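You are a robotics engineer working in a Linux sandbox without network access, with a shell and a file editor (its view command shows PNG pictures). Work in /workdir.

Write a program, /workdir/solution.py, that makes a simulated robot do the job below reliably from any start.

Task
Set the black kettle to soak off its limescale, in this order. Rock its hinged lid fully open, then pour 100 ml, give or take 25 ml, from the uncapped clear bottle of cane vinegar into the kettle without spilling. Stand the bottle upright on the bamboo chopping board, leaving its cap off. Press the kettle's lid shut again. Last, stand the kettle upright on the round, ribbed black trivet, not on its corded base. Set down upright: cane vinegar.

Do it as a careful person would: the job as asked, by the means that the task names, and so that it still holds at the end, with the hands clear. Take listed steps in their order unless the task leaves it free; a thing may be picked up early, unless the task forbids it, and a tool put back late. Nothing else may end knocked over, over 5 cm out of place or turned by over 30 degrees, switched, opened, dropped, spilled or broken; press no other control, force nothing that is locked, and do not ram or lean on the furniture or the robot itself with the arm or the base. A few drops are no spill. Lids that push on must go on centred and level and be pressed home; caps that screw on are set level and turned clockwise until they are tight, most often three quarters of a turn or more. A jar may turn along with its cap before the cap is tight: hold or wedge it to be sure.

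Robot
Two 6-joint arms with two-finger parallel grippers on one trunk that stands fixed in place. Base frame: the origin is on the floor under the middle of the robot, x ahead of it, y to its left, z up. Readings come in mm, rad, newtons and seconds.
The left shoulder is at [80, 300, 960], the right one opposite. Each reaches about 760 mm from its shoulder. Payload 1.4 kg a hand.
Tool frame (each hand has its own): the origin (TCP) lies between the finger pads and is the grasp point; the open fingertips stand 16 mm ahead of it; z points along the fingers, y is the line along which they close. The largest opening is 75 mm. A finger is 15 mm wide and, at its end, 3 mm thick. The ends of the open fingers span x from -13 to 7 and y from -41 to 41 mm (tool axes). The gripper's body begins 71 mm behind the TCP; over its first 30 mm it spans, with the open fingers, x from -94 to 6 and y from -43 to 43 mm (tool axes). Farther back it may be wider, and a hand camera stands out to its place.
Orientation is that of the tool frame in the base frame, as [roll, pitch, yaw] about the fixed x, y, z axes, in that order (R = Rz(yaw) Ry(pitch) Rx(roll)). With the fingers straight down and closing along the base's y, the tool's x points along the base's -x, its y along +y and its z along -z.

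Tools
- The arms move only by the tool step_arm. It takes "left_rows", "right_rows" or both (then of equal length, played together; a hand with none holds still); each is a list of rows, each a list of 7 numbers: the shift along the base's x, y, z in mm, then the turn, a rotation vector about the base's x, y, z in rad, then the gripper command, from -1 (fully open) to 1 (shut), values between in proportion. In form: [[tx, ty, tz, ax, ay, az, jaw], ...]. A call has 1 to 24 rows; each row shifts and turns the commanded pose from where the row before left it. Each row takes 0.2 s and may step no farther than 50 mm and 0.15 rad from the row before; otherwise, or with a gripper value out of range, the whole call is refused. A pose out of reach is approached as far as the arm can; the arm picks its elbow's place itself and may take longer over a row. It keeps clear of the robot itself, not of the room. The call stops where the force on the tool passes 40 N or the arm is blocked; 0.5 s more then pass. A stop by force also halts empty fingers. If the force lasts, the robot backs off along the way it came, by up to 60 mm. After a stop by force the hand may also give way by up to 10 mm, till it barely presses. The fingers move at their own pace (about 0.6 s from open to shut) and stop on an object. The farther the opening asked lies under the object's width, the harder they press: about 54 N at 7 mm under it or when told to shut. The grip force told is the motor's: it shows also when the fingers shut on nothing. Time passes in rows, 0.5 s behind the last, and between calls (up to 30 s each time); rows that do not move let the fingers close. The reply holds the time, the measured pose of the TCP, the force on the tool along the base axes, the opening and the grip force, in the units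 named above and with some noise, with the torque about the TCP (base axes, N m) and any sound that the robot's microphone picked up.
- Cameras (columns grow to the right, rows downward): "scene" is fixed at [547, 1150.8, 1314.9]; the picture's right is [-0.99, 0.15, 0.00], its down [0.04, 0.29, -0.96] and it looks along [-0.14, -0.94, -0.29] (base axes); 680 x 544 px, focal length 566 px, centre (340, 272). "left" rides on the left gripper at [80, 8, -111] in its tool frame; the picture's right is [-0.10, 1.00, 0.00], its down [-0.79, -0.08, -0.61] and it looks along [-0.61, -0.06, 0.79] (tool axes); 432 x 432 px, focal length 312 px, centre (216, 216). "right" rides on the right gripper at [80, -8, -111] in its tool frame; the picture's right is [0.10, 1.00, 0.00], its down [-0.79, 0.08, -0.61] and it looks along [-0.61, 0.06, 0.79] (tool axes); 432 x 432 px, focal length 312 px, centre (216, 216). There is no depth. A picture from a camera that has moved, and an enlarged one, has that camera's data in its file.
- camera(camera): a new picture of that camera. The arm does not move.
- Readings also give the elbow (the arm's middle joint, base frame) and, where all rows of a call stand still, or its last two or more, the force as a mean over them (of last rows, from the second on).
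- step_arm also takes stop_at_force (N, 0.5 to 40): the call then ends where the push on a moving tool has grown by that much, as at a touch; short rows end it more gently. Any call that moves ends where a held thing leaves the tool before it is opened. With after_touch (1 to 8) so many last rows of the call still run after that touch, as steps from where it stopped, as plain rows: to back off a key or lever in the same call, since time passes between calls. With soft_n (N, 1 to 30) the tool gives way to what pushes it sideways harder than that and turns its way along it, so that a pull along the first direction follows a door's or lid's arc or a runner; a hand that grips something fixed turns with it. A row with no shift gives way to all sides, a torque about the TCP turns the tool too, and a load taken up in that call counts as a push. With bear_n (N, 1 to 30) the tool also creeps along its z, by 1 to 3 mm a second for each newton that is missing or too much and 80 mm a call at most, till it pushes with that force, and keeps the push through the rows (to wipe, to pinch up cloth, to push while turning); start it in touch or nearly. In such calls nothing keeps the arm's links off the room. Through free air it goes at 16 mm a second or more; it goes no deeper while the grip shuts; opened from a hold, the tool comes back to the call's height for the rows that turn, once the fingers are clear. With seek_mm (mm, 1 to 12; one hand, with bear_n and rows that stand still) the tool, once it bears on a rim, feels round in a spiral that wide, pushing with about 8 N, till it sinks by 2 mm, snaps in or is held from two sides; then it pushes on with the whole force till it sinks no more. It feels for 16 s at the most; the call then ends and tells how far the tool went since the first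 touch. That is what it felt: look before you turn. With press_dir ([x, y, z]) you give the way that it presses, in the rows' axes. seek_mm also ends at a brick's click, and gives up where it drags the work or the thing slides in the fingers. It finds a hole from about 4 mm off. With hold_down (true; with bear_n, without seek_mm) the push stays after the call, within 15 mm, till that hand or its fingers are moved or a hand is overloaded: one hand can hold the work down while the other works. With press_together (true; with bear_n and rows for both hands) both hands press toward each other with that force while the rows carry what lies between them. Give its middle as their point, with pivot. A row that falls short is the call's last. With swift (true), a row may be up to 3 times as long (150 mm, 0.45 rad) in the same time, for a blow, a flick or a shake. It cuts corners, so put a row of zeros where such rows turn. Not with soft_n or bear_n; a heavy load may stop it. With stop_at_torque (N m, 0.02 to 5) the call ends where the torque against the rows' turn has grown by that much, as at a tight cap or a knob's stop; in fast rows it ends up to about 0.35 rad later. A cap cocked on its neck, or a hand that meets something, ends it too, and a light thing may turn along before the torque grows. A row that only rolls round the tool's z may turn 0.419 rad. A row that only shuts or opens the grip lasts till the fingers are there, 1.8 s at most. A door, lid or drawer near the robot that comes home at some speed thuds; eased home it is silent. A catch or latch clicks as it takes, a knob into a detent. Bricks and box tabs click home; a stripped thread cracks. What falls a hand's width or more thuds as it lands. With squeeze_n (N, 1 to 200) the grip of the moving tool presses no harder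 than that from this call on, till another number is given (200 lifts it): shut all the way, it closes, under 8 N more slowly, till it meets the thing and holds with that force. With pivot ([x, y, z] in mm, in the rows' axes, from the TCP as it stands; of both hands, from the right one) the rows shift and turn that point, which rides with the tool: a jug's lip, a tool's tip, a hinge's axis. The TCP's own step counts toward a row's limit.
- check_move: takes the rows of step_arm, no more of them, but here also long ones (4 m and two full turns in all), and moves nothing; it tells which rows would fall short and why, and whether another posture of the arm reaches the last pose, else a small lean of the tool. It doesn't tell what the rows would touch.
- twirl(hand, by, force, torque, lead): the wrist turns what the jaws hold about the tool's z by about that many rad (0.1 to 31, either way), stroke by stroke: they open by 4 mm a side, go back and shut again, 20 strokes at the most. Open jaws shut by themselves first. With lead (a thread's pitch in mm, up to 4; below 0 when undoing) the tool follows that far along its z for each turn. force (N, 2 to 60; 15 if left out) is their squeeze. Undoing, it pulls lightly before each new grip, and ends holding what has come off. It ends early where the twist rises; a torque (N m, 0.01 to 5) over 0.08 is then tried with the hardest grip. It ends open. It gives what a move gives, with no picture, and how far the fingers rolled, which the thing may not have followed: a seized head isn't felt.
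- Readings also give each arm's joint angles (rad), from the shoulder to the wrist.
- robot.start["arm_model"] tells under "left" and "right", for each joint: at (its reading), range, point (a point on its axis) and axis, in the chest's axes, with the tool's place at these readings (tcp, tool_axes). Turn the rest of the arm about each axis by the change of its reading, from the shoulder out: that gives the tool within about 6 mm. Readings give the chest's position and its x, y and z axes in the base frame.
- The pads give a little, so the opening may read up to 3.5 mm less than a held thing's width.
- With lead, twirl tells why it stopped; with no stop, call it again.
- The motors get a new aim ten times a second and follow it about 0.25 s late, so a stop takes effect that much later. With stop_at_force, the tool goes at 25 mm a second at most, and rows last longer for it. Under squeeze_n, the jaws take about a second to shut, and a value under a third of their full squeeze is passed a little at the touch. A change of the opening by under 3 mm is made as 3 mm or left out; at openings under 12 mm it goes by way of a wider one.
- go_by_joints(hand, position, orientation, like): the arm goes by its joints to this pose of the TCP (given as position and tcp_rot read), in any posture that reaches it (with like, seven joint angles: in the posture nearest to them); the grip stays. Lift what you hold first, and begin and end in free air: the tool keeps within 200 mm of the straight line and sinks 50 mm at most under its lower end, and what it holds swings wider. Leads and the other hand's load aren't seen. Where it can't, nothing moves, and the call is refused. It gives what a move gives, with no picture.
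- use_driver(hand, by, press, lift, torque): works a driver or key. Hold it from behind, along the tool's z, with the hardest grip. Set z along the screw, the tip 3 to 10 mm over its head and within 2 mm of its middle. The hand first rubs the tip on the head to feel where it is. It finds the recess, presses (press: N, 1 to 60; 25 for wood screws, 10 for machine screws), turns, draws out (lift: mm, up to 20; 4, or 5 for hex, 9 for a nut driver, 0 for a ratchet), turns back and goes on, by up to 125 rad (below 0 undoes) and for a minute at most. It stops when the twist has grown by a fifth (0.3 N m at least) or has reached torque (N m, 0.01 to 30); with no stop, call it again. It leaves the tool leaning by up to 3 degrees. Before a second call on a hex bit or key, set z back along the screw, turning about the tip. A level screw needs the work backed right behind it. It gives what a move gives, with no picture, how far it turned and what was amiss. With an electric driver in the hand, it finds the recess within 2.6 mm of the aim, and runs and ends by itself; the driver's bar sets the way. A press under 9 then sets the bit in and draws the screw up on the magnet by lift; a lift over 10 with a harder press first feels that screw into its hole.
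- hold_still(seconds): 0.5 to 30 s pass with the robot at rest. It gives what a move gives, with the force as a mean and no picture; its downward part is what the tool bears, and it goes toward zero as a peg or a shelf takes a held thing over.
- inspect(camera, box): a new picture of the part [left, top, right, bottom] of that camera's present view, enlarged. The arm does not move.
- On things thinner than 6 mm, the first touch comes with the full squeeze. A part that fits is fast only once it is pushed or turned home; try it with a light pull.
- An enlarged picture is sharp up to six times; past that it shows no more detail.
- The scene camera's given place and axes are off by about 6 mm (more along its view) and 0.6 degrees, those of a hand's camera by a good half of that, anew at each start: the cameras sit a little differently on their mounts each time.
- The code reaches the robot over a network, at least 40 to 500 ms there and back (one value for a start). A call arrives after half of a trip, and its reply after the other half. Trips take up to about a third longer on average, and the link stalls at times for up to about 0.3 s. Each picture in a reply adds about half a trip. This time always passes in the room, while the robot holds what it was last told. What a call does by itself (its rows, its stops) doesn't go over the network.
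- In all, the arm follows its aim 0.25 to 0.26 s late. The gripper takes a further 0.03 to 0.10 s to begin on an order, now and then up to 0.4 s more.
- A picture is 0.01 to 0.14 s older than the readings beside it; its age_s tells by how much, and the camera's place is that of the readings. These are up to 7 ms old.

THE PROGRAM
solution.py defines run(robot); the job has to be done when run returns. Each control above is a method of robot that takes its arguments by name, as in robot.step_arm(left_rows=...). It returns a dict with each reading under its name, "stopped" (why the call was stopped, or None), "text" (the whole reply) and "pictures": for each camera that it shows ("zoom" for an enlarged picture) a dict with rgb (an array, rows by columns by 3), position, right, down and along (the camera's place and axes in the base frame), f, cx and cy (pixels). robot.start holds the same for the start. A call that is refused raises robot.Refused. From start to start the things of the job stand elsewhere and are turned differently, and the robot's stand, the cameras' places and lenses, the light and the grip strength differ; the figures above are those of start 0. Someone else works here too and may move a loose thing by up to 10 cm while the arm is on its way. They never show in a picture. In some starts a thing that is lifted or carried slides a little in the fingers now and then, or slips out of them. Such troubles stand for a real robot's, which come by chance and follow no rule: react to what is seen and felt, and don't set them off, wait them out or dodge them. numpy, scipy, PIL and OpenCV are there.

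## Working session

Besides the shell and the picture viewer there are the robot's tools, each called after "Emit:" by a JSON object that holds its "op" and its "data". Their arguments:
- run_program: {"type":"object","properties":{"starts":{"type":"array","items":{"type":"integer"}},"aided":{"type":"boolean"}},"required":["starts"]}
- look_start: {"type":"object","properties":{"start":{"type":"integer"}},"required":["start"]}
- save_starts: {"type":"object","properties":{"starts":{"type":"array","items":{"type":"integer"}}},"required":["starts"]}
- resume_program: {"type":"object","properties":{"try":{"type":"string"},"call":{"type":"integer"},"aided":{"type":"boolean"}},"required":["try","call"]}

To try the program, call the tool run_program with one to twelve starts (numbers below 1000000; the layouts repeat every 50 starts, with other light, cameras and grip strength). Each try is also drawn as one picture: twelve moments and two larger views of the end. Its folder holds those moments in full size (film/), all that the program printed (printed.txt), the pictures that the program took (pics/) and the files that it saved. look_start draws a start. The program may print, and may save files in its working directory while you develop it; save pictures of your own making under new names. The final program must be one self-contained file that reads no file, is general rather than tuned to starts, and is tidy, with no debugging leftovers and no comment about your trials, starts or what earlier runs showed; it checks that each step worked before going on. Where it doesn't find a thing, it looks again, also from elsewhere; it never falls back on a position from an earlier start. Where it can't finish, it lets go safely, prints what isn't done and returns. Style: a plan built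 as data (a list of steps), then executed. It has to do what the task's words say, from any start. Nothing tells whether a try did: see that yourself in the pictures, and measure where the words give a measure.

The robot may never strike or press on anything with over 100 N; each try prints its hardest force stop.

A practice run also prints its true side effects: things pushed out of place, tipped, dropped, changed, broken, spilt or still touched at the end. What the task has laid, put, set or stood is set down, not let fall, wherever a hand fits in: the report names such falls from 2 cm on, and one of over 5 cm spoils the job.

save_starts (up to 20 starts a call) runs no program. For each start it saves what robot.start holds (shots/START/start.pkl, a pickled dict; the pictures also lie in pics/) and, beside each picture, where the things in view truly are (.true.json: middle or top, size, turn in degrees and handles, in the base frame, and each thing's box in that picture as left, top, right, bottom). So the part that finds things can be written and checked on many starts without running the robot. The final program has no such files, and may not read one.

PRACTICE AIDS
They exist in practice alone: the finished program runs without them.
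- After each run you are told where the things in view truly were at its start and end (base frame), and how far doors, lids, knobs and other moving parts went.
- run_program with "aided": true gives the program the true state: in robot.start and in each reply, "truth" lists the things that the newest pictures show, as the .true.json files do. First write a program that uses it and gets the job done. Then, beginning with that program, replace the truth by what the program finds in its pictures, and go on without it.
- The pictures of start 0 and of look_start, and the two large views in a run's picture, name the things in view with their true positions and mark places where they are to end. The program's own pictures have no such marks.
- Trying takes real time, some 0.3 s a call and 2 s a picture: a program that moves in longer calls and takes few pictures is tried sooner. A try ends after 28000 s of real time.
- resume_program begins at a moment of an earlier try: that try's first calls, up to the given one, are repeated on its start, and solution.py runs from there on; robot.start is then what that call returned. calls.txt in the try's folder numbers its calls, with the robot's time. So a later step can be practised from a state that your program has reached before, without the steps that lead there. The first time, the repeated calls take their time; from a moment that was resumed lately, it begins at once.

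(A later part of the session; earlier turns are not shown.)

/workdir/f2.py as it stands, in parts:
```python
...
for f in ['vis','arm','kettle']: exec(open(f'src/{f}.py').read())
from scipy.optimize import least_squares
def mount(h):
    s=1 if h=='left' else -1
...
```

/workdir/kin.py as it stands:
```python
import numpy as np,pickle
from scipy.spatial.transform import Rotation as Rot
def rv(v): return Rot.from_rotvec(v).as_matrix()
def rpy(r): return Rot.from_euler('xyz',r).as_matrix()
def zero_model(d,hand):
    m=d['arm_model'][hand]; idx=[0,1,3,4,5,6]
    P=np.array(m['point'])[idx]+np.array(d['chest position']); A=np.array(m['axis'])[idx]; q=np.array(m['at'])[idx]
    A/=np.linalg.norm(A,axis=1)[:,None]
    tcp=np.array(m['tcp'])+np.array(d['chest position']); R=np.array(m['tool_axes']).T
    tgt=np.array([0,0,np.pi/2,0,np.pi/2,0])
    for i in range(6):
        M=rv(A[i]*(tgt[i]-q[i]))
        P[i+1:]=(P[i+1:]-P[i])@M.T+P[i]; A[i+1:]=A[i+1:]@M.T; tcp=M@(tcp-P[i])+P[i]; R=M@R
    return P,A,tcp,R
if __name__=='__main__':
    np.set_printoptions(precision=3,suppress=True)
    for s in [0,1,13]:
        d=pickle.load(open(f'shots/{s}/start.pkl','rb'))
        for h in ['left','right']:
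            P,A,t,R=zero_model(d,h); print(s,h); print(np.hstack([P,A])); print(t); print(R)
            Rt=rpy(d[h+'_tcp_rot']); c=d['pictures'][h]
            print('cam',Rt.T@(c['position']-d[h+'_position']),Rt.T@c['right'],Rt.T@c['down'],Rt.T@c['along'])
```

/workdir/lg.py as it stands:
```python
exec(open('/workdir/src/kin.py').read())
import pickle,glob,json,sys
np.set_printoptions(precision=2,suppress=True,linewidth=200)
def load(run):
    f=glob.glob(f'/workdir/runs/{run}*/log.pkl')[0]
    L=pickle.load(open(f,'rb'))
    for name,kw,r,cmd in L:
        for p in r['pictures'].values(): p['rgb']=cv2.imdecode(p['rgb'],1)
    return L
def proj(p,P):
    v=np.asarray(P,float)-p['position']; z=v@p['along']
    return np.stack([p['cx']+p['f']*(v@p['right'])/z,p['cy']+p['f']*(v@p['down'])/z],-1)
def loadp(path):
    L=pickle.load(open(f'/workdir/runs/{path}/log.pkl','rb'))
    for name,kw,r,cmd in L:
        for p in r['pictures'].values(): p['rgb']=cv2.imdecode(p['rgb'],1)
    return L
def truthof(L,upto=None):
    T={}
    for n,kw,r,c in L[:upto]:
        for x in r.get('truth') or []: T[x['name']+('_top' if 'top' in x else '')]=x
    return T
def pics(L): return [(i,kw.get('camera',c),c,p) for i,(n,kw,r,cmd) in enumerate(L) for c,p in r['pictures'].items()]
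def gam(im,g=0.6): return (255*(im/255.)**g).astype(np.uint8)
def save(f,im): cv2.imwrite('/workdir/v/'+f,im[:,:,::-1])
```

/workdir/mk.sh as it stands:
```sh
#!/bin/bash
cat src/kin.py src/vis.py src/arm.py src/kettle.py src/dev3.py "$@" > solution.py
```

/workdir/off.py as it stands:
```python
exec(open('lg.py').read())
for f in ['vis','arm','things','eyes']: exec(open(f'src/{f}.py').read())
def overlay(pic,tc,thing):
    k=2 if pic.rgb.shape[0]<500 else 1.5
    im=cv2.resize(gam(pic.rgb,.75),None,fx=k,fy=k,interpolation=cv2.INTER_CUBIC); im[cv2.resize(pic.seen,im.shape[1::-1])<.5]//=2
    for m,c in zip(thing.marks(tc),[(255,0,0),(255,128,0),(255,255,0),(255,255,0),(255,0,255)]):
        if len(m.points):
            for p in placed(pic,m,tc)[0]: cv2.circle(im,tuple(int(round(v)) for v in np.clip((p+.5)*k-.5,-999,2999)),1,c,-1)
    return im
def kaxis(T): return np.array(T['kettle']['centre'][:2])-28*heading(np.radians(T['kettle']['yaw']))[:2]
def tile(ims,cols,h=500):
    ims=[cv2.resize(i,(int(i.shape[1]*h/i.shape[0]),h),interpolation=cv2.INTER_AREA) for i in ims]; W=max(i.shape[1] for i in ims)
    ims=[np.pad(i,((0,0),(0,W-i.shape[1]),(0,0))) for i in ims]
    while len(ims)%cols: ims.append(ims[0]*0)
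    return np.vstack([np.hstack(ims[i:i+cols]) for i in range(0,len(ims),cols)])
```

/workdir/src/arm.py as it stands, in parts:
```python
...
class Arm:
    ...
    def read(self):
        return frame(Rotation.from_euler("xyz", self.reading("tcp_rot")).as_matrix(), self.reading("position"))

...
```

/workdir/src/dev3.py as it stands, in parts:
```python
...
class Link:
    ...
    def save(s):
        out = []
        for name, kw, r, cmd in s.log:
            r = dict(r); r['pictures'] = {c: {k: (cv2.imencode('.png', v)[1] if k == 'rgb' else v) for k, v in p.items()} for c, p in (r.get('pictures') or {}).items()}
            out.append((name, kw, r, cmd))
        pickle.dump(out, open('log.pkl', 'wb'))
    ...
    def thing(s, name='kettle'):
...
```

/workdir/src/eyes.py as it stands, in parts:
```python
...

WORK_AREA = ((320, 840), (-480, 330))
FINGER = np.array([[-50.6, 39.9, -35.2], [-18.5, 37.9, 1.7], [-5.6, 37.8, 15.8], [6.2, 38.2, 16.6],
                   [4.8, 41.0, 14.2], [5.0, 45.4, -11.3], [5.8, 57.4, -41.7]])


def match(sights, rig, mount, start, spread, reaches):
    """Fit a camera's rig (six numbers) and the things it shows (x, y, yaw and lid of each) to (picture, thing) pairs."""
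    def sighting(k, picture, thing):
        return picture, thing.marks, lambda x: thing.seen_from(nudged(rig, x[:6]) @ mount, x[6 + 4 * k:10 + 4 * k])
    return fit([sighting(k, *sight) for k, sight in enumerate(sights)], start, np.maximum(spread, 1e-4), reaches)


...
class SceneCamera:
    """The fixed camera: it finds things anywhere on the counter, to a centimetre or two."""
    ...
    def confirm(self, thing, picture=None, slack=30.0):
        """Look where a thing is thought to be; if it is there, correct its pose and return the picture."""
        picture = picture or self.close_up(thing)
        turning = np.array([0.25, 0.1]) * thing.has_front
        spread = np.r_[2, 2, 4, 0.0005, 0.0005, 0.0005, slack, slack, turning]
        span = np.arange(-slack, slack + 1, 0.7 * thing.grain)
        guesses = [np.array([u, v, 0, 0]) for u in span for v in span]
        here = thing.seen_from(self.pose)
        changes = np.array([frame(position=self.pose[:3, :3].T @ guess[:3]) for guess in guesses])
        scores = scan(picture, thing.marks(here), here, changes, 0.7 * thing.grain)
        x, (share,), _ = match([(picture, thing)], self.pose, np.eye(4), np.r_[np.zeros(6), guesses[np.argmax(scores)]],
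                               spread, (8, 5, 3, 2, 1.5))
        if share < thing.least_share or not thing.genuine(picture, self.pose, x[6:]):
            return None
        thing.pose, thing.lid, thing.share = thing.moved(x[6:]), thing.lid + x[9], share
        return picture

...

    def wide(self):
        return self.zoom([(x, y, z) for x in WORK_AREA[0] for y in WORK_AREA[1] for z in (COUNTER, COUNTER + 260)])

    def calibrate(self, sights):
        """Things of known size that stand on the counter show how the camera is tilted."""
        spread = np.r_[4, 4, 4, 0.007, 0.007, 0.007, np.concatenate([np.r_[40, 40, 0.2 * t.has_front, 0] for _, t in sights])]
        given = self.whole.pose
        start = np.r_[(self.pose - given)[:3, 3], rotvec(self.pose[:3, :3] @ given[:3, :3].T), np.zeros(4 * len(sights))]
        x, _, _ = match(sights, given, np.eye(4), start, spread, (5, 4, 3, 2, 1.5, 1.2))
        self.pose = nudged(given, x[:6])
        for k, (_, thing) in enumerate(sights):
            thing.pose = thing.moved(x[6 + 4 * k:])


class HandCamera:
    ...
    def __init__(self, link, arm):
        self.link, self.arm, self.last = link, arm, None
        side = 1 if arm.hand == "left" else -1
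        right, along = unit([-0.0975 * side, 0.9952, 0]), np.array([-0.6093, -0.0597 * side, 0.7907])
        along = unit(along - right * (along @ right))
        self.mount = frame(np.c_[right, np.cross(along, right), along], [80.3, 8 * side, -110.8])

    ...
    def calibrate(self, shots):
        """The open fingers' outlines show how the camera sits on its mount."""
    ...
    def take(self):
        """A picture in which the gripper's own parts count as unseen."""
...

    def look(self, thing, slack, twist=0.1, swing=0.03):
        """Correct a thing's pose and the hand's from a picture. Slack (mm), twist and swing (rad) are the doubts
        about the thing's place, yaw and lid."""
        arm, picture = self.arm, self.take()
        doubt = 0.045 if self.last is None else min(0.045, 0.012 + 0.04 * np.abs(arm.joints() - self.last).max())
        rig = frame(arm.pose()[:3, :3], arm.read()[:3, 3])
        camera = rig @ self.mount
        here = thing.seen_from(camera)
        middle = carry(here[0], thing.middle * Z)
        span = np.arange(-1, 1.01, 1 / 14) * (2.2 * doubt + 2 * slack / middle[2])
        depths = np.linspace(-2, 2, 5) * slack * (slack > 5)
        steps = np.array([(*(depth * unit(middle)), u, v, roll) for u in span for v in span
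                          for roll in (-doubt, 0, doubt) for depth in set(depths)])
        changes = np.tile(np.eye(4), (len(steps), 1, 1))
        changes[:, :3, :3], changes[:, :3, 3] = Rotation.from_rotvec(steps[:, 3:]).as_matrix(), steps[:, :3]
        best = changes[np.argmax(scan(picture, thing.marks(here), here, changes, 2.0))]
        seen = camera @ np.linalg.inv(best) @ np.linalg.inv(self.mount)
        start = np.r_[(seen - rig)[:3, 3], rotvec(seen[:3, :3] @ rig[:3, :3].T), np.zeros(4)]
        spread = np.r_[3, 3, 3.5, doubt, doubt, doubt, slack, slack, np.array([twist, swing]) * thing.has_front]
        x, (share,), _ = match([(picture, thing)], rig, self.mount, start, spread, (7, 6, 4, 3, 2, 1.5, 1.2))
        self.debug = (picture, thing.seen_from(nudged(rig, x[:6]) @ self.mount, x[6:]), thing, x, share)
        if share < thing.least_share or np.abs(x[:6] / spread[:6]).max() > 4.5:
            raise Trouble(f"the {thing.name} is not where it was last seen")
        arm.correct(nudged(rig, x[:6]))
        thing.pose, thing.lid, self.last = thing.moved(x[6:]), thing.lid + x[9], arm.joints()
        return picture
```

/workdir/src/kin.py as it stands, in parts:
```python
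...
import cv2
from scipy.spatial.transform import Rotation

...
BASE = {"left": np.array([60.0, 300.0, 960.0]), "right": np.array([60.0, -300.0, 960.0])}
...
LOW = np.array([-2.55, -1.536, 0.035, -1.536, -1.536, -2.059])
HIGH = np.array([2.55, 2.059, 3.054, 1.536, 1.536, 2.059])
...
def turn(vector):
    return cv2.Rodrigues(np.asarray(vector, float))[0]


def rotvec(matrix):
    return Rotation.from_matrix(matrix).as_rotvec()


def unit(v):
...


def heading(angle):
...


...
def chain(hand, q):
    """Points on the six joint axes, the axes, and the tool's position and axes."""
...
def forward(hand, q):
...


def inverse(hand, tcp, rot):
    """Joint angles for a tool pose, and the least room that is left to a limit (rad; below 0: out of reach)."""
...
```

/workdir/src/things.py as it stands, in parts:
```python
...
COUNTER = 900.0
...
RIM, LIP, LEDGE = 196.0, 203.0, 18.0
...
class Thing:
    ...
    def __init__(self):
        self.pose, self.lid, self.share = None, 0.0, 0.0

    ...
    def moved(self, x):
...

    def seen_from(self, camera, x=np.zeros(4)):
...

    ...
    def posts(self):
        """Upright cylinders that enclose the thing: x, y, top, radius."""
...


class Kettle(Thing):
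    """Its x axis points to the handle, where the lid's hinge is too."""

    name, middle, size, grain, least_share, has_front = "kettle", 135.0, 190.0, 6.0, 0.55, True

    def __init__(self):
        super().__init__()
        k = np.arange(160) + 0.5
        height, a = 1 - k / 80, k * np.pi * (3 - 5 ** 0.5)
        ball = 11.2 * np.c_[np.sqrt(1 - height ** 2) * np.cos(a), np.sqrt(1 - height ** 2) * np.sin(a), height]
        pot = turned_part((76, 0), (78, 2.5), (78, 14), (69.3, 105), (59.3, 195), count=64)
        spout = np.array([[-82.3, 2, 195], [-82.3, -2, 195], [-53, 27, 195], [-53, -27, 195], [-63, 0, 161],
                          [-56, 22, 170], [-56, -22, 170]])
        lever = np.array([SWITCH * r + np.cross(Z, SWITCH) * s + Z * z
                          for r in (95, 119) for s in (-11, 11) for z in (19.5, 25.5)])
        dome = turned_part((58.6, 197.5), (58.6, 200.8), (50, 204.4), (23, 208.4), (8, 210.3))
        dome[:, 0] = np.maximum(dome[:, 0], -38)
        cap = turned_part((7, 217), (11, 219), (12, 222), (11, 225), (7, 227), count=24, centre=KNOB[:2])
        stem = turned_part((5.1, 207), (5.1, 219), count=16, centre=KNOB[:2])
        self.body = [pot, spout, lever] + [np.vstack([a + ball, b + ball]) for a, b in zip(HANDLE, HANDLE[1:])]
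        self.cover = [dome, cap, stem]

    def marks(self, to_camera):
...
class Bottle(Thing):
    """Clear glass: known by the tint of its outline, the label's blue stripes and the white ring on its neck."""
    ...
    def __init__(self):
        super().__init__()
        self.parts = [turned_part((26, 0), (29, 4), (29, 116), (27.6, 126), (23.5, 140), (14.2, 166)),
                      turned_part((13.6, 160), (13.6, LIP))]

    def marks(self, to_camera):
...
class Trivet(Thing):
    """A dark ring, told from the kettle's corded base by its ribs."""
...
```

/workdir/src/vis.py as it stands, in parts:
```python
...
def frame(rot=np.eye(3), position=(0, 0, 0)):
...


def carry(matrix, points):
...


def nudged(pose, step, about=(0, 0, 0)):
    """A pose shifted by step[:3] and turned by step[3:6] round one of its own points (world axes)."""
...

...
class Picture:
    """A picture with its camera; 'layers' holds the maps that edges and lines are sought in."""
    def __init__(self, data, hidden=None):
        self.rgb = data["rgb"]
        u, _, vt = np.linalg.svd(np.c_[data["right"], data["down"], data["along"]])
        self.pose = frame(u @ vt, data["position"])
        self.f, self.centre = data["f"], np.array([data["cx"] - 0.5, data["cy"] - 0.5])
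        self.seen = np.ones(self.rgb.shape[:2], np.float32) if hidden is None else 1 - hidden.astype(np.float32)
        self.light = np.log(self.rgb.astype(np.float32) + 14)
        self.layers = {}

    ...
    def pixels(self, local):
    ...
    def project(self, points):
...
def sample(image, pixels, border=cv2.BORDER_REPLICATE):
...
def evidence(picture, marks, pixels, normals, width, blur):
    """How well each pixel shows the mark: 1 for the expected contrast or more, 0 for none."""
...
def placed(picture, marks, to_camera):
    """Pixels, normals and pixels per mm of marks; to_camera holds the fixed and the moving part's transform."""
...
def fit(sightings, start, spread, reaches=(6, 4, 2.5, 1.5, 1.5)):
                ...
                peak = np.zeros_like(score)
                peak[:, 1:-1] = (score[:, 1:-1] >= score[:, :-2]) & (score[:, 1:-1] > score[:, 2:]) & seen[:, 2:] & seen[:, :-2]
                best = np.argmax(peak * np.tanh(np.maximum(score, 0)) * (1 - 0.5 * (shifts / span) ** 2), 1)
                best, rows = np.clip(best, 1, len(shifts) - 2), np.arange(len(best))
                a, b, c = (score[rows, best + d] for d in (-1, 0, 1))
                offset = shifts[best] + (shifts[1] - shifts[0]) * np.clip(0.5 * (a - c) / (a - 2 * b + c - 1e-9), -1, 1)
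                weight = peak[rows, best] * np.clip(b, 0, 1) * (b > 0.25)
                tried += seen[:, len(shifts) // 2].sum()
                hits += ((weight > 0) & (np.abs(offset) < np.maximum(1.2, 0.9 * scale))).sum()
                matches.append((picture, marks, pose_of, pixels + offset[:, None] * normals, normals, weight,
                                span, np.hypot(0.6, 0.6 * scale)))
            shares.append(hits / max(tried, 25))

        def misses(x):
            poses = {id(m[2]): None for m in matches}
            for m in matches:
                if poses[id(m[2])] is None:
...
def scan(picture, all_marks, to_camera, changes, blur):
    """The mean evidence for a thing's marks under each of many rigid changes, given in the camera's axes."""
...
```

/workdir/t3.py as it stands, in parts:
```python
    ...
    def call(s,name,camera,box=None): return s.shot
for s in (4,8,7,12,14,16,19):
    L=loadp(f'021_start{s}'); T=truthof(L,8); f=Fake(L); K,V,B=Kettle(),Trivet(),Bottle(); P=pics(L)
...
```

```bash
cd /workdir && cp src/vis.py /tmp/vis_log.py && python3 - <<'E'
s=open('src/vis.py').read()
s=s.replace("        self.light = np.log(self.rgb.astype(np.float32) + 14)\n","""        light = self.rgb.astype(np.float32) + 14
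        light /= light.mean((0, 1))
        self.light = light / cv2.GaussianBlur(light.mean(2), (0, 0), 14)[..., None]
""")
s=s.replace("np.maximum(1.2, 0.9 * scale)","np.maximum(1.2, 1.3 * scale)")
open('src/vis.py','w').write(s)
E
cat >> t3.py <<'E'
            R.append((h[0]+th.name[0]+str(len([r for r in R if r[1]==s and r[0][:2]==h[0]+th.name[0]])),s,d@hd,d@np.cross(Z,hd),d[2],sh[(K,V,B).index(th)],*np.degrees(dq)))
for k in sorted({r[0] for r in R}):
    A=np.array([r[2:] for r in R if r[0]==k]); print(k,A.mean(0).round(2),A.std(0)[:3].round(1))
E
sed -i 's/^            print(s,h\[0\].*$//; s/^for s in (4,8,7/R=[]\nfor s in (4,8,7/' t3.py; python3 t3.py
```

```text
lb0 [-0.07 -0.4  -4.14  0.74 -0.22  0.57 -0.23  0.4   0.76 -1.12] [1.3 2.  4.8]
lb1 [-1.5  -0.08 -4.51  0.77 -0.16  0.11  0.39 -0.07  0.76 -1.06] [2.1 3.4 6.4]
lt0 [-1.04  1.53 -1.94  0.88 -0.08  0.84 -1.1   1.12  1.08 -1.06] [2.7 3.5 3.3]
rk0 [-3.08 -0.38  2.27  0.75  0.16 -0.58 -0.11  0.35 -0.09 -1.72] [1.9 2.2 2.6]
rk1 [-3.2   2.05  2.29  0.77  0.69  0.53 -1.59  1.69 -0.79 -0.8 ] [2.9 2.4 5.2]
rt0 [-0.55  0.03  0.39  0.97  0.45  0.04 -0.21  0.21 -0.75 -1.49] [1.7 3.4 2.2]
```

```bash
cd /workdir && cat > t4.py <<'E'
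exec(open('off.py').read())
R={'k':[],'b':[],'t':[]}
for run in [f'021_start{s}' for s in (4,8,13,7,12,14,16,19)]+[f'005_start{s}' for s in (1,2,3,8,9,10)]:
    L=loadp(run); T=truthof(L,12); K,V,B=Kettle(),Trivet(),Bottle(); P=pics(L); zs=[Picture(p) for i,cam,c,p in P if c=='zoom'][-3:]
    K.pose=frame(turn(Z*np.radians(T['kettle']['yaw'])),[*kaxis(T),900]); V.pose=frame(position=[*T['trivet']['centre'][:2],900]); B.pose=frame(position=[*T['cane vinegar bottle']['centre'][:2],900])
    S=list(zip(zs,(K,B,V))); x,sh,C=match(S,zs[0].pose,np.eye(4),np.zeros(18),np.r_[4,4,4,.007,.007,.007,[.4,.4,.008,0]*3],(20,15,10,6,4,3,2,1.5,1.2))
    cam=nudged(zs[0].pose,x[:6]); print(run,np.round(sh,2),x[:3].round(1),np.degrees(x[3:6]).round(2))
    for k,(p,t) in enumerate(S):
        tc=t.seen_from(cam,x[6+4*k:]); m=t.marks(tc)[0]; px,n,sc=placed(p,m,tc); d=np.linspace(-3,3,41)
        e=evidence(p,m,px[:,None]+(d[:,None]*n[:,None])*sc[:,None,None],n[:,None],0,.9); ok=e.max(1)>.6
        R[t.name[0]].append(np.c_[m.points,d[e.argmax(1)],m.moving,n[:,1]][ok])
for k in R:
    A=np.vstack(R[k]); r=np.hypot(A[:,0],A[:,1]); side=np.abs(A[:,5])<.6
    for name,sel in [('side',side&(r<80 if k=='k' else r>0)),('flat',~side&(r<80 if k=='k' else r>0)),('far',r>=84 if k=='k' else r<0)]:
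        print(k,name,[(z,int(s.sum()),float(np.median(A[s,3]).round(1))) for z,z1 in zip([-1,8,20,50,80,110,125,140,155,170,190,199,206,213],[8,20,50,80,110,125,140,155,170,190,199,206,213,240]) for s in [sel&(A[:,2]>=z)&(A[:,2]<z1)] if s.sum()>10])
E
python3 t4.py
```

```text
021_start4 [0.65 0.83 0.7 ] [6.8 8.  0.3] [-0.12 -0.42 -0.69]
021_start8 [0.62 0.76 0.93] [-4.3 -9.4 -5.4] [0.22 0.11 0.28]
021_start13 [0.64 0.67 0.88] [-9.5 -7.7  2.1] [-0.19 -0.09  0.53]
021_start7 [0.61 0.72 0.66] [-1.6  5.7 -6.6] [0.1  0.18 0.34]
021_start12 [0.77 0.79 0.71] [ 4.   8.6 -4.1] [ 0.21  0.37 -0.4 ]
021_start14 [0.72 0.81 0.8 ] [ 4.5 -1.3 -5.6] [0.18 0.35 0.1 ]
021_start16 [0.78 0.81 0.94] [ 0.7 -1.3 -8.4] [-0.08  0.58 -0.21]
021_start19 [0.75 0.74 0.94] [-3.3 -3.6 -2.6] [-0.14  0.34  0.84]
005_start1 [0.58 0.74 0.63] [-1.  -0.5 -5.4] [-0.57 -0.22  0.38]
005_start2 [0.63 0.69 0.73] [ 4.   2.9 -2.6] [-0.12 -0.01  0.12]
005_start3 [0.66 0.83 0.79] [-7.3  4.7 -1. ] [0.72 0.09 0.86]
005_start8 [0.62 0.76 0.91] [-4.4 -9.5 -5.5] [0.23 0.1  0.28]
005_start9 [0.7  0.63 0.91] [ 7.   1.2 -3.8] [-0.    0.2   0.25]
005_start10 [0.58 0.58 0.7 ] [-6.   6.1  2.4] [-0.37 -0.24  0.25]
k side [(-1, 52, 0.1), (8, 31, 0.8), (20, 86, 1.0), (50, 117, 0.8), (80, 92, 0.3), (110, 31, 0.0), (125, 26, -0.1), (140, 25, -0.1), (155, 29, 0.0), (170, 63, -0.9), (190, 29, -0.9), (199, 35, -0.1), (213, 106, 0.6)]
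k flat [(-1, 124, -0.1), (155, 20, 2.0), (190, 99, 0.6), (199, 149, -0.1), (213, 217, -0.3)]
k far [(8, 79, -0.1), (20, 130, 0.3), (50, 90, -0.3), (80, 101, -0.3), (110, 46, 0.0), (125, 38, 0.1), (140, 46, 0.3), (155, 39, 0.8), (170, 48, 0.4), (190, 23, -1.0)]
b side [(-1, 103, 0.0), (8, 97, 0.1), (20, 41, 0.0), (80, 37, -0.3), (110, 133, -0.1), (125, 136, -0.6), (140, 126, -0.6), (155, 122, -0.5), (170, 74, -0.5), (190, 59, -0.6), (199, 45, 0.0)]
b flat [(-1, 293, 0.1), (199, 62, 0.1)]
b far []
t side [(8, 242, -0.1)]
t flat [(8, 1014, 0.1)]
t far []
```

```bash
cd /workdir && python3 - <<'E'
s=open('src/things.py').read()
s=s.replace("(76, 0), (78, 2.5), (78, 14), (69.3, 105), (59.3, 195), count=64","(76, 0), (78.4, 2.5), (78.6, 14), (73.9, 65), (69.4, 105), (58.6, 195), count=64")
s=s.replace("(7, 217), (11, 219), (12, 222), (11, 225), (7, 227), count=24","(7, 217), (11.5, 219), (12.5, 222), (11.4, 224.8), (7, 226.7), count=24")
s=s.replace("(29, 116), (27.6, 126), (23.5, 140), (14.2, 166)","(29, 116), (27.2, 126), (22.9, 140), (13.7, 166)").replace("(13.6, 160), (13.6, LIP)","(13.1, 160), (13.1, LIP)")
s=s.replace("6.0, 0.55, True","6.0, 0.45, True")
open('src/things.py','w').write(s)
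E
cat > src/arm.py <<'E'


# ---------------------------------------------------------------- moving an arm

STIFFNESS = np.array([80.0, 80.0, 80.0, 10.0, 10.0, 10.0])
SAFE_LOW = np.maximum(LOW + 0.01, [-9, -9, 0.42, -9, -9, -9])
SAFE_HIGH = HIGH - 0.01
FINGER_BALLS = np.array([[-3, 2, 8, 9], [-5, 4, -10, 11], [-14, 6, -35, 16], [-25, 6, -58, 20]], float)
HAND_BALLS = np.array([[-20, 24, -88, 27], [-20, -24, -88, 27], [-68, 24, -88, 27], [-68, -24, -88, 27],
                       [-44, 0, -135, 38], [-44, 0, -170, 42], [40, 0, -115, 18], [80, 0, -116, 28]], float)


class Trouble(Exception):
    """A step did not go as planned."""


def pose_of_joints(hand, q):
    return frame(*forward(hand, q)[::-1])


def joints_of_pose(hand, pose):
    return inverse(hand, pose[:3, 3], pose[:3, :3])[0]


def between(a, b, share):
    rot = turn(share * rotvec(b[:3, :3] @ a[:3, :3].T)) @ a[:3, :3]
    return frame(rot, a[:3, 3] + share * (b[:3, 3] - a[:3, 3]))


def apart(a, b):
    return np.linalg.norm(b[:3, 3] - a[:3, 3]), np.linalg.norm(rotvec(b[:3, :3] @ a[:3, :3].T))


def shifted(pose, shift):
    return frame(position=shift) @ pose


def drawn_back(pose, distance, rise=0.0):
    return shifted(pose, rise * Z - distance * unit(pose[:3, 2] * (1, 1, 0)))


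def sag(hand, q, weight, centre):
    """How far each joint gives under a weight (N) that hangs at a point of the tool frame."""
    points, axes, tcp, rot = chain(hand, q)
    torque = (np.cross(tcp + rot @ centre - points, -weight * Z) * axes).sum(1) / 1000
    return torque / STIFFNESS


def counter_post(height):
    """The counter and what lies on it up to some height, as one very wide post."""
    return [[10300.0, 0.0, COUNTER + height, 10000.0]]


def clearance(hand, q, posts, fingers=True):
    """The least distance between the arm and upright posts (x, y, top, radius)."""
    points, _, tcp, rot = chain(hand, q)
    balls = HAND_BALLS
    if fingers:
        side = FINGER_BALLS + (0, 37.5, 0, 0)
        balls = np.vstack([balls, side, side * (1, -1, 1, 1)])
    forearm = [points[3] + share * (points[2] - points[3]) for share in (0, 0.3, 0.6, 1)]
    centres, radii = np.vstack([tcp + balls[:, :3] @ rot.T, forearm]), np.r_[balls[:, 3], [42] * 4]
    aside = np.linalg.norm(centres[:, None, :2] - posts[:, :2], axis=2) - posts[:, 3]
    above = centres[:, 2:] - posts[:, 2]
    distance = np.hypot(np.maximum(aside, 0), np.maximum(above, 0)) + np.minimum(np.maximum(aside, above), 0)
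    return (distance - radii[:, None]).min()


class Arm:
    """One arm. Poses are true ones: 'offsets' is what the camera has shown the joints' readings to be off by."""

    def __init__(self, link, hand):
        self.link, self.hand = link, hand
        self.offsets, self.trim = np.zeros(6), np.zeros(6)
        self.weight, self.centre = 0.0, np.zeros(3)
        self.jaw, self.order = -1.0, self.read()
        self.goal = self.pose()

    def reading(self, name):
        return self.link.state[f"{self.hand}_{name}"]

    def read(self):
        return frame(Rotation.from_euler("xyz", self.reading("tcp_rot")).as_matrix(), self.reading("position"))

    def joints(self):
        return joints_of_pose(self.hand, self.read())

    def pose(self, change=0.0):
        return pose_of_joints(self.hand, self.joints() + self.offsets + change)

    def correct(self, change):
        self.goal = pose_of_joints(self.hand, joints_of_pose(self.hand, self.goal) + change)
        self.offsets = self.offsets + change

    def radial(self, point):
        return np.degrees(np.arctan2(*(point - BASE[self.hand])[1::-1]))

    def order_for(self, pose, share=1.0):
        q = joints_of_pose(self.hand, pose) - self.offsets
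        return q + self.trim - sag(self.hand, q, share * self.weight, self.centre)

    def room(self, pose):
        """How far the joints stay from their limits at a pose (rad); below 0 it is out of reach."""
        q = joints_of_pose(self.hand, pose)
        if np.linalg.norm(forward(self.hand, q)[0] - pose[:3, 3]) > 0.5:
            return -1.0
        return min((q - self.offsets - SAFE_LOW).min(), (SAFE_HIGH - q + self.offsets).min())

    def clear(self, pose, posts, fingers=True):
        return clearance(self.hand, joints_of_pose(self.hand, pose), posts, fingers)

    def send(self, orders, step=40.0, swing=0.12, **options):
        """Run through joint orders in rows of at most so many mm and rad."""
        poses = [self.order]
        for q in orders:
            start, end = poses[-1], pose_of_joints(self.hand, np.clip(q, SAFE_LOW, SAFE_HIGH))
            length, angle = apart(start, end)
            count = max(1, int(np.ceil(max(length / step, angle / swing))))
            poses += [between(start, end, (k + 1) / count) for k in range(count)]
        rows = [[*(b - a)[:3, 3].tolist(), *rotvec(b[:3, :3] @ a[:3, :3].T).tolist(), self.jaw]
                for a, b in zip(poses, poses[1:])]
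        for first in range(0, len(rows), 24):
            reply = self.link.call("step_arm", **{f"{self.hand}_rows": rows[first:first + 24]}, **options)
            self.order = poses[min(first + 24, len(rows))]
            if reply["stopped"] or "out of reach" in reply["text"]:
                self.order, self.goal, self.trim = self.read(), self.pose(), np.zeros(6)
                raise Trouble(f"the {self.hand} arm stopped: {reply['stopped'] or 'out of reach'}")

    def line(self, poses, step=40.0, swing=0.12):
        """Poses along straight lines from the present goal through the given ones."""
        path = [self.goal]
        for end in poses:
            length, angle = apart(path[-1], end)
            count = max(1, int(np.ceil(max(length / step, angle / swing))))
            path += [between(path[-1], end, (k + 1) / count) for k in range(count)]
        return path[1:]

    def follow(self, poses, step=30.0, swing=0.1, **options):
        path = self.line(poses, step, swing)
        self.goal = path[-1]
        self.send([self.order_for(pose) for pose in path], min(49.0, 2 * step), min(0.148, 2 * swing), **options)

    def travel(self, pose, posts):
        """Go by the joints, on the shortest of a few routes that keeps clear of the posts."""
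        def steps(stops):
            return [a + (b - a) * (k + 1) / count for a, b in zip(stops, stops[1:])
                    for count in [int(np.abs(b - a).max() / 0.08) + 1] for k in range(count)]

        def detours(q):
            return [[], [q - (0, 0.2, 0, 0, 0, 0)], [q - (0, 0.45, 0, 0, 0, 0)], [np.r_[q[0], -0.45, 1.3, 1.4, 0, 0]]]

        start, end = joints_of_pose(self.hand, self.goal), joints_of_pose(self.hand, pose)
        routes = sorted((steps([start, *a, *b, end]) for a in detours(start) for b in detours(end)), key=len)
        ends = [clearance(self.hand, q, posts) - 4 for q in (start, end)]

        def spare(route):
            wanted = [min(35, ends[0] + 3 * k, ends[1] + 3 * (len(route) - 1 - k)) for k in range(len(route))]
            return min(clearance(self.hand, q, posts) - least for q, least in zip(route, wanted))

        route = next((route for route in routes if spare(route) >= 0), None) or max(routes, key=spare)
        self.goal, self.trim = pose, np.zeros(6)
        self.send([q - self.offsets for q in route], 49.0, 0.148)

    def settle(self, within=1.5, tries=3):
        """Take up what the soft joints are short of the goal."""
        for _ in range(tries):
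            length, angle = apart(self.pose(), self.goal)
            if length < within and angle < within / 120:
                break
            self.trim = self.trim + 0.9 * (joints_of_pose(self.hand, self.goal) - self.offsets - self.joints())
            self.send([self.order_for(self.goal)], 12.0, 0.05)

    def grip(self, jaw, **options):
        self.jaw = float(jaw)
        self.link.call("step_arm", **{f"{self.hand}_rows": [[0.0] * 6 + [self.jaw]]}, **options)
        return self.reading("finger_gap")
E
python3 - <<'E'
s=open('/workdir/src/eyes.py').read()
s=s.replace('''def match(sights, rig, mount, start, spread, reaches):
    """Fit a camera's rig (six numbers) and the things it shows (x, y, yaw and lid of each) to (picture, thing) pairs."""
    def sighting(k, picture, thing):
        return picture, thing.marks, lambda x: thing.seen_from(nudged(rig, x[:6]) @ mount, x[6 + 4 * k:10 + 4 * k])
''','''def match(sights, camera_of, start, spread, reaches):
    """Fit a camera (six numbers) and the things it shows (x, y, yaw and lid of each) to (picture, thing) pairs."""
    def sighting(k, picture, thing):
        return picture, thing.marks, lambda x: thing.seen_from(camera_of(x[:6]), x[6 + 4 * k:10 + 4 * k])
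''')
s=s.replace('''match([(picture, thing)], self.pose, np.eye(4), np.r_[np.zeros(6), guesses[np.argmax(scores)]],
                               spread, (8, 5, 3, 2, 1.5))''','''match([(picture, thing)], lambda x: nudged(self.pose, x),
                               np.r_[np.zeros(6), guesses[np.argmax(scores)]], spread, (8, 5, 3, 2, 1.5))''')
s=s.replace("match(sights, given, np.eye(4), start","match(sights, lambda x: nudged(given, x), start")
s=s.replace('''    def calibrate(self, sights):
        """Things of known size that stand on the counter show how the camera is tilted."""
        spread = np.r_[4, 4, 4, 0.007, 0.007, 0.007, np.concatenate([np.r_[40, 40, 0.2 * t.has_front, 0] for _, t in sights])]''','''    def calibrate(self, sights):
        """Things of known size, and of known place once a hand has seen them, show how the camera truly points."""
        spread = np.concatenate([[4, 4, 4, 0.007, 0.007, 0.007]] + [[t.slack, t.slack, 0.1 * t.has_front, 0] for _, t in sights])''')
s=s.replace("(5, 4, 3, 2, 1.5, 1.2))\n        self.pose = nudged(given","(5, 4, 3, 2, 1.5, 1.2))\n        self.pose = nudged(given")
i=s.index('    def look(self')
s=s[:i]+'''    def look(self, thing, slack, twist=0.1, swing=0.03):
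        """Correct a thing's pose and the arm's offsets from a picture. Slack (mm), twist and swing (rad) are the
        doubts about the thing's place, yaw and lid."""
        arm, picture = self.arm, self.take()
        doubt = 0.3 if self.looks else 1.0
        modes = np.linalg.cholesky(doubt ** 2 * OFFSET_MODES.T @ OFFSET_MODES + np.diag(JOINT_PLAY ** 2))
        camera = arm.pose() @ self.mount
        here = thing.seen_from(camera)
        middle = carry(here[0], thing.middle * Z)
        span = np.linspace(-1, 1, 29) * (0.03 + 0.08 * doubt + 2 * slack / middle[2])
        steps = np.array([(*(depth * unit(middle)), u, v, roll) for u in span for v in span
                          for roll in np.array([-0.05, 0, 0.05]) * doubt for depth in (-1.3 * slack, 0, 1.3 * slack)])
        changes = np.tile(np.eye(4), (len(steps), 1, 1))
        changes[:, :3, :3], changes[:, :3, 3] = Rotation.from_rotvec(steps[:, 3:]).as_matrix(), steps[:, :3]
        best = changes[np.argmax(scan(picture, thing.marks(here), here, changes, 2.0))]
        spread = np.r_[np.ones(6), slack, slack, np.array([twist, swing]) * thing.has_front + 1e-4]

        def camera_of(x):
            return arm.pose(modes @ x) @ self.mount

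        def off_best(x):
            corners = np.array([[0, 0, 0], [0, 0, 2 * thing.middle], [60, 0, thing.middle], [0, 60, thing.middle]])
            miss = carry(thing.seen_from(camera_of(x[:6]), x[6:])[0], corners) - carry(best @ here[0], corners)
            return np.r_[(miss / (1, 1, 6)).ravel(), x / spread]

        start = least_squares(off_best, np.zeros(10), x_scale=spread, max_nfev=8).x
        x, (share,), _ = match([(picture, thing)], camera_of, start, spread, (7, 6, 4, 3, 2, 1.5, 1.2))
        self.link.note("look", picture, thing.seen_from(camera_of(x[:6]), x[6:]), thing, x / spread, share)
        if share < thing.least_share or np.abs(x / spread).max() > 5:
            raise Trouble(f"the {thing.name} is not where it was last seen")
        arm.correct(modes @ x[:6])
        thing.pose, thing.lid, thing.slack = thing.moved(x[6:]), thing.lid + x[9], 3.0
        self.looks += 1
        return picture
'''
s=s.replace("self.link, self.arm, self.last = link, arm, None","self.link, self.arm, self.looks = link, arm, 0")
s=s.replace('''

def match(''','''
# The joints' readings are off in ways that turn the hand more than they shift it, and by some play besides.
OFFSET_MODES = np.radians([[0, 1.9, -2.4, 2.4, 0, 0], [-0.9, 0, 0, 0, 1.7, 0], [0, 0, 0, 0, 0, 2.5]])
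JOINT_PLAY = np.radians([0.3, 0.3, 0.4, 0.6, 0.6, 0.5])


def match(''',1)
s=s.replace('''    def wide(self):''','''    def free_spot(self, near):
        """A place on the chopping board with bare wood all round it, or None."""
        picture = Picture(self.link.call("camera", camera="scene")["pictures"]["scene"])
        level, cell, best = COUNTER + LEDGE, 4.0, (0.3, None, None)
        to_camera = np.linalg.inv(self.pose)
        colours = cv2.GaussianBlur(np.log(picture.rgb.astype(np.float32) + 8), (0, 0), 1)
        plain = np.mgrid[400:800:10, -400:200:10, level:level + 1].reshape(3, -1).T
        red, green, blue = (colours - np.median(sample(colours, picture.pixels(carry(to_camera, plain))), 0)).transpose(2, 0, 1)
        wood = ((red - blue > 0.2) & (red - green < 0.75 * (red - blue)) & (red > -0.55)).astype(np.float32)
        u, v = np.mgrid[-520:520:cell, -520:520:cell]
        inner, outer = (tuple(int((side + rim) / cell) for side in BOARD_SIZE) for rim in (0, 50))
        for yaw in np.arange(0, np.pi, np.pi / 36):
            places = u[..., None] * heading(yaw) + v[..., None] * heading(yaw + np.pi / 2) + (580, 380, level)
            bare = sample(wood, picture.pixels(carry(to_camera, places)), cv2.BORDER_CONSTANT)
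            inside, around = (cv2.boxFilter(bare, -1, size, normalize=False, borderType=cv2.BORDER_CONSTANT)
                              for size in (inner, outer))
            scores = (inside - 2 * (around - inside)) / np.prod(inner)
            i, j = np.unravel_index(np.argmax(scores), scores.shape)
            if scores[i, j] > best[0]:
                on_board = (np.abs(v - v[i, j]) < BOARD_SIZE[0] / 2) & (np.abs(u - u[i, j]) < BOARD_SIZE[1] / 2)
                best = scores[i, j], places, ((bare > 0.5) & on_board).astype(np.uint8)
        _, places, bare = best
        if places is None:
            return None
        room = cell * cv2.distanceTransform(cv2.medianBlur(bare, 5), cv2.DIST_L2, 5)
        scores = np.minimum(room, 90) - 0.06 * np.linalg.norm(places - near, axis=2)
        i, j = np.unravel_index(np.argmax(scores), scores.shape)
        self.link.note("spot", picture, to_camera, places, bare, room[i, j], places[i, j], best[0])
        return places[i, j] if room[i, j] > 48 else None

    def wide(self):''')
s=s.replace("WORK_AREA = ((320, 840), (-480, 330))\n","WORK_AREA = ((320, 840), (-480, 330))\nBOARD_SIZE = (460, 372)\n")
open('/workdir/src/eyes.py','w').write(s)
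s=open('/workdir/src/things.py').read()
s=s.replace("self.pose, self.lid, self.share = None, 0.0, 0.0","self.pose, self.lid, self.share, self.slack = None, 0.0, 0.0, 40.0")
open('/workdir/src/things.py','w').write(s)
s=open('/workdir/src/kin.py').read()
s=s.replace("from scipy.spatial","from scipy.optimize import least_squares\nfrom scipy.spatial")
open('/workdir/src/kin.py','w').write(s)
E
cat > t2.py <<'E'
exec(open('off.py').read())
from tab import truth
ims=[]
class Fake:
    def __init__(s,d): s.state=d
    def call(s,name,camera): return s.shot
    def note(s,tag,*a): s.a=a
for s in (4,8,13,7,12,14,16,19,-1,-2,-3,-9,-10):
    L=loadp(f'021_start{s}' if s>0 else f'005_start{-s}'); T=truthof(L,12); f=Fake(L[0][2]); f.shot=[r for n,kw,r,c in L if kw.get('camera')=='scene' and n=='camera'][0]
    sc=SceneCamera(f); p=sc.free_spot(np.array(T['trivet']['centre'])); d=np.array(T['bamboo chopping board']['centre'])-[515,469,0]
    pic,tc,pl,bare,room,p,score=f.a; print(s,(p-d)[:2].round(),'room %.0f score %.2f'%(room,score))
    im=pic.rgb.copy(); q=pic.pixels(carry(tc,pl[bare>0])).round().astype(int); im[q[:,1].clip(0,543),q[:,0].clip(0,679)]=(0,255,0); cv2.circle(im,tuple(pic.pixels(carry(tc,p)).round().astype(int).tolist()),5,(255,0,0),-1); ims.append(im[240:,:500])
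save('m.png',tile(ims[:12],4,250))
E
python3 t2.py
```

```text
4 [614. 324.] room 80 score 0.58
8 [697. 505.] room 91 score 0.56
13 [648. 570.] room 90 score 0.59Traceback (most recent call last):
  File "/workdir/t2.py", line 11, in <module>
    pic,tc,pl,bare,room,p,score=f.a; print(s,(p-d)[:2].round(),'room %.0f score %.2f'%(room,score))
                                ^^^
AttributeError: 'Fake' object has no attribute 'a'
```

View /workdir/v/m.png

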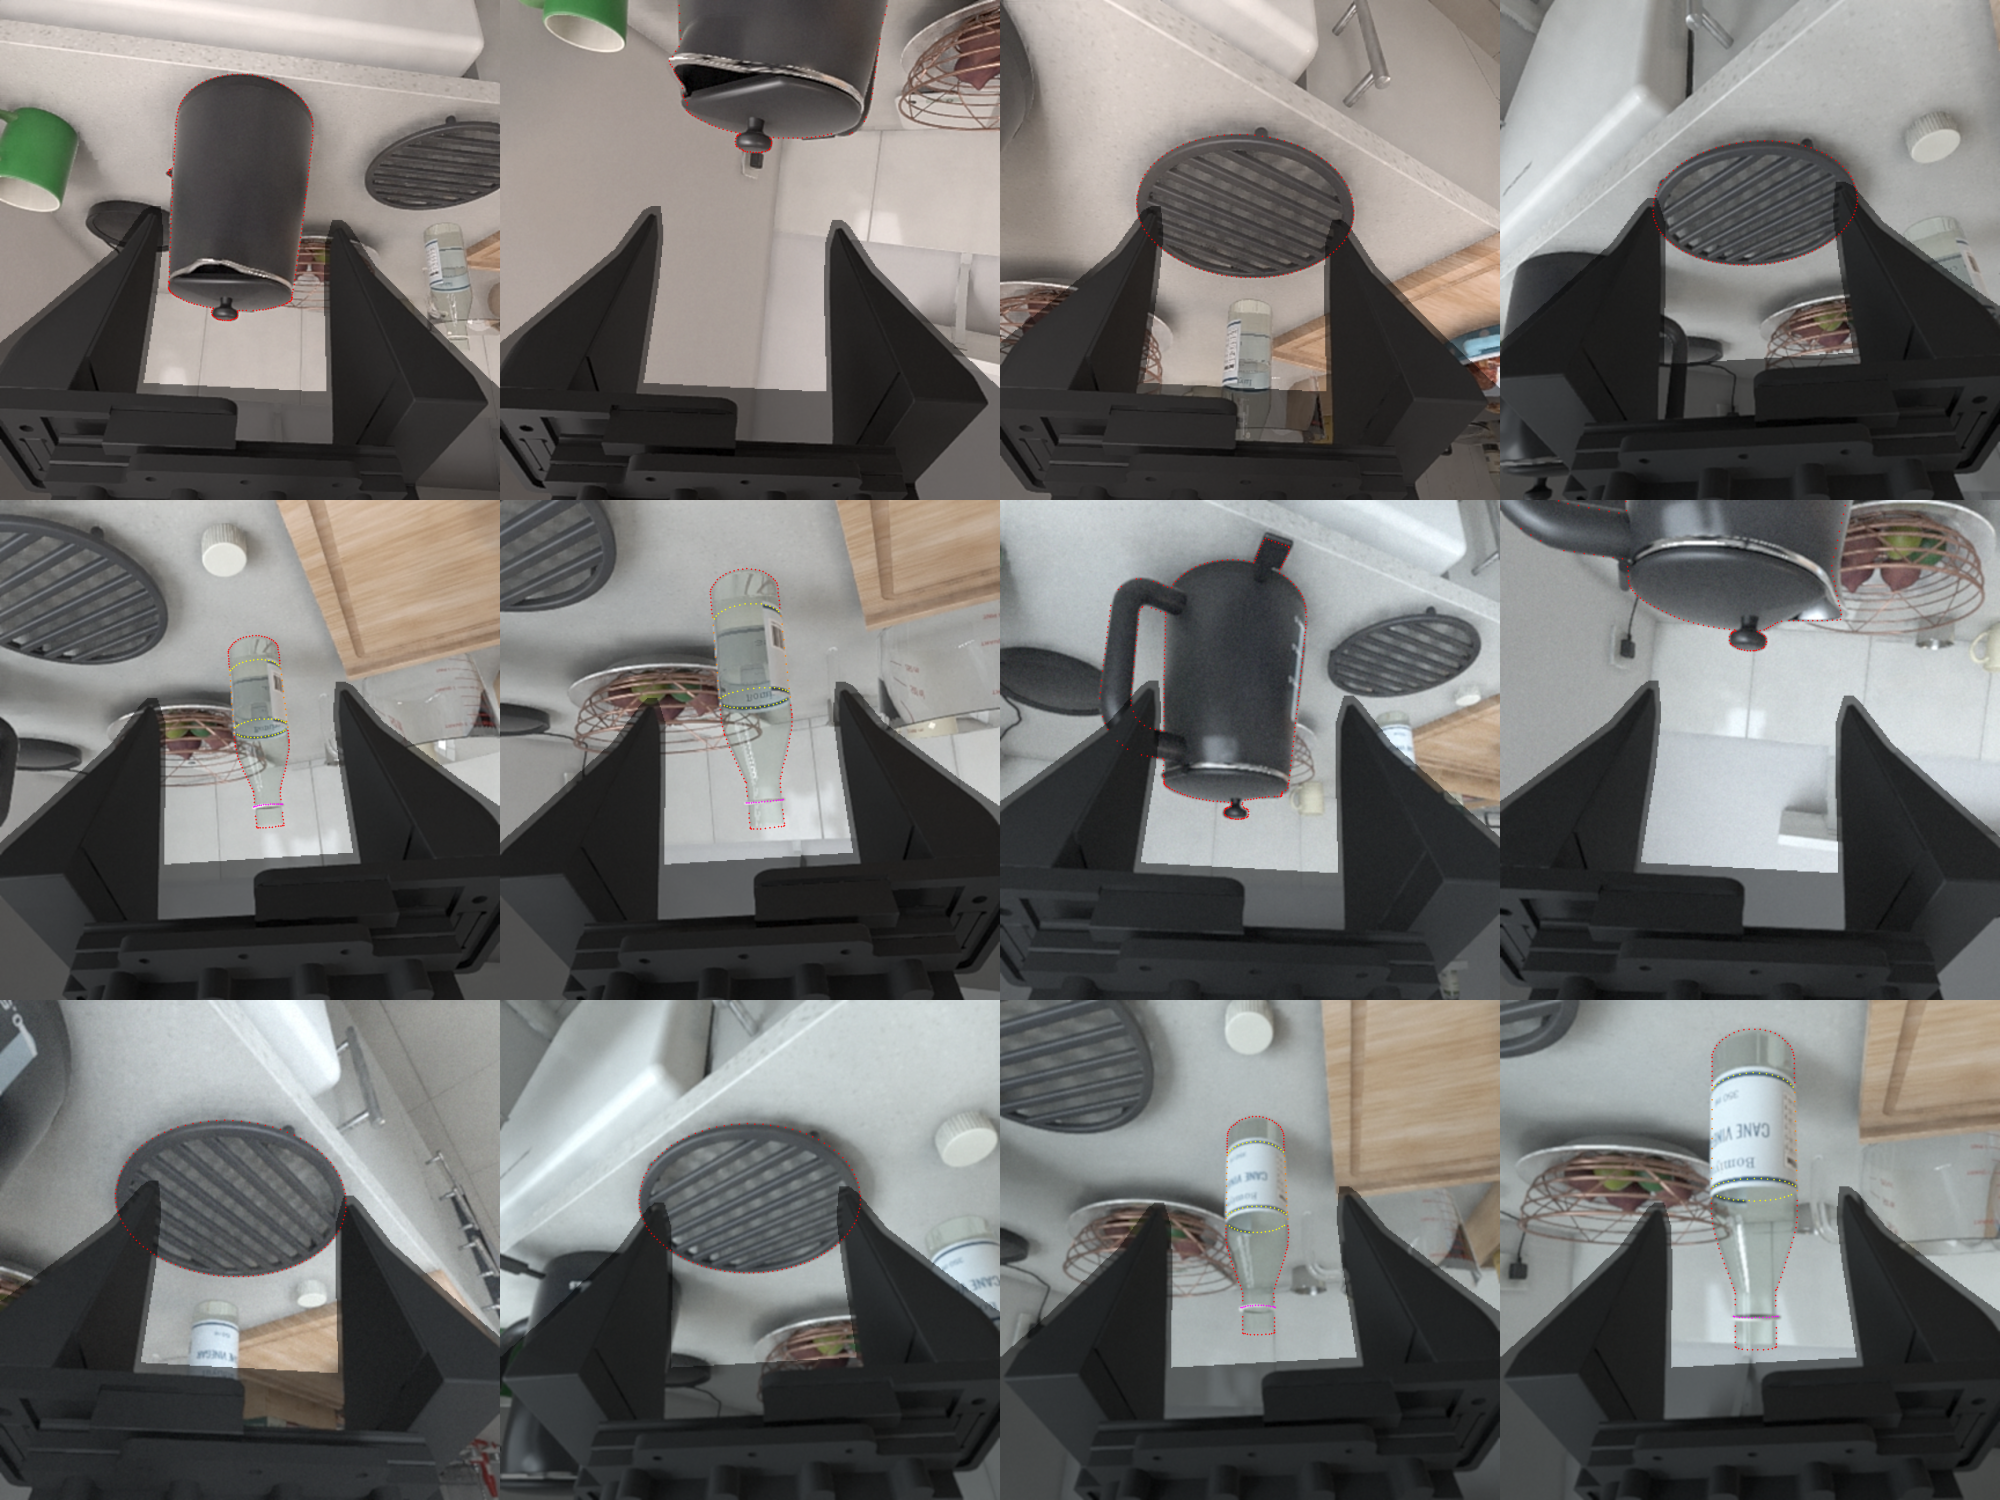

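```bash
cd /workdir && cat > t3.py <<'E'
exec(open('off.py').read())
ims=[]
for s in (8,13,7,12,14,16,-1,-2):
    L=loadp(f'021_start{s}' if s>0 else f'005_start{-s}'); T=truthof(L,12); picture=Picture([r for n,kw,r,c in L if kw.get('camera')=='scene' and n=='camera'][0]['pictures']['scene'])
    d=np.array(T['bamboo chopping board']['centre'])-[515,469,914]
    colours = cv2.GaussianBlur(np.log(picture.rgb.astype(np.float32) + 8), (0, 0), 1)
    plain = np.mgrid[400:800:10, -400:200:10, 918:919].reshape(3, -1).T; ref=np.median(sample(colours, picture.project(plain)), 0)
    print(s,np.exp(ref).round(),*[(sample(colours,picture.project(np.array([p+d])))[0]-ref).round(2) for p in ([600,320,918],[640,480,918],[600,650,918],[380,660,918])])
    u,v=np.meshgrid(np.arange(900,250,-1.5),np.arange(120,850,1.5)); ims.append(sample(picture.rgb,picture.project(np.dstack([u,v,u*0+918])+d)))
save('m.png',tile(ims,4,487))
E
python3 t3.py
```

```text
8 [137. 131. 119.] [0.32 0.2  0.13] [ 0.11 -0.11 -0.32] [ 0.17  0.01 -0.11] [ 0.19  0.03 -0.13]
13 [95. 90. 88.] [0.68 0.56 0.42] [0.62 0.46 0.29] [0.55 0.4  0.24] [0.69 0.57 0.47]
7 [117. 112. 107.] [0.64 0.54 0.47] [0.6  0.49 0.41] [ 0.3   0.13 -0.02] [0.56 0.43 0.31]
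12 [112. 106. 101.] [0.58 0.48 0.4 ] [0.43 0.28 0.14] [0.43 0.33 0.26] [0.31 0.15 0.03]
14 [134. 133. 129.] [0.42 0.28 0.15] [ 0.36  0.17 -0.  ] [0.34 0.17 0.02] [0.44 0.32 0.23]
16 [111. 108. 104.] [0.75 0.65 0.54] [0.56 0.38 0.17] [0.54 0.39 0.24] [0.62 0.51 0.39]
-1 [101.  95.  87.] [0.69 0.58 0.49] [0.68 0.57 0.48] [0.43 0.29 0.17] [0.7  0.61 0.55]
-2 [88. 81. 79.] [0.7  0.61 0.48] [0.64 0.54 0.42] [0.62 0.55 0.46] [0.82 0.81 0.81]
```

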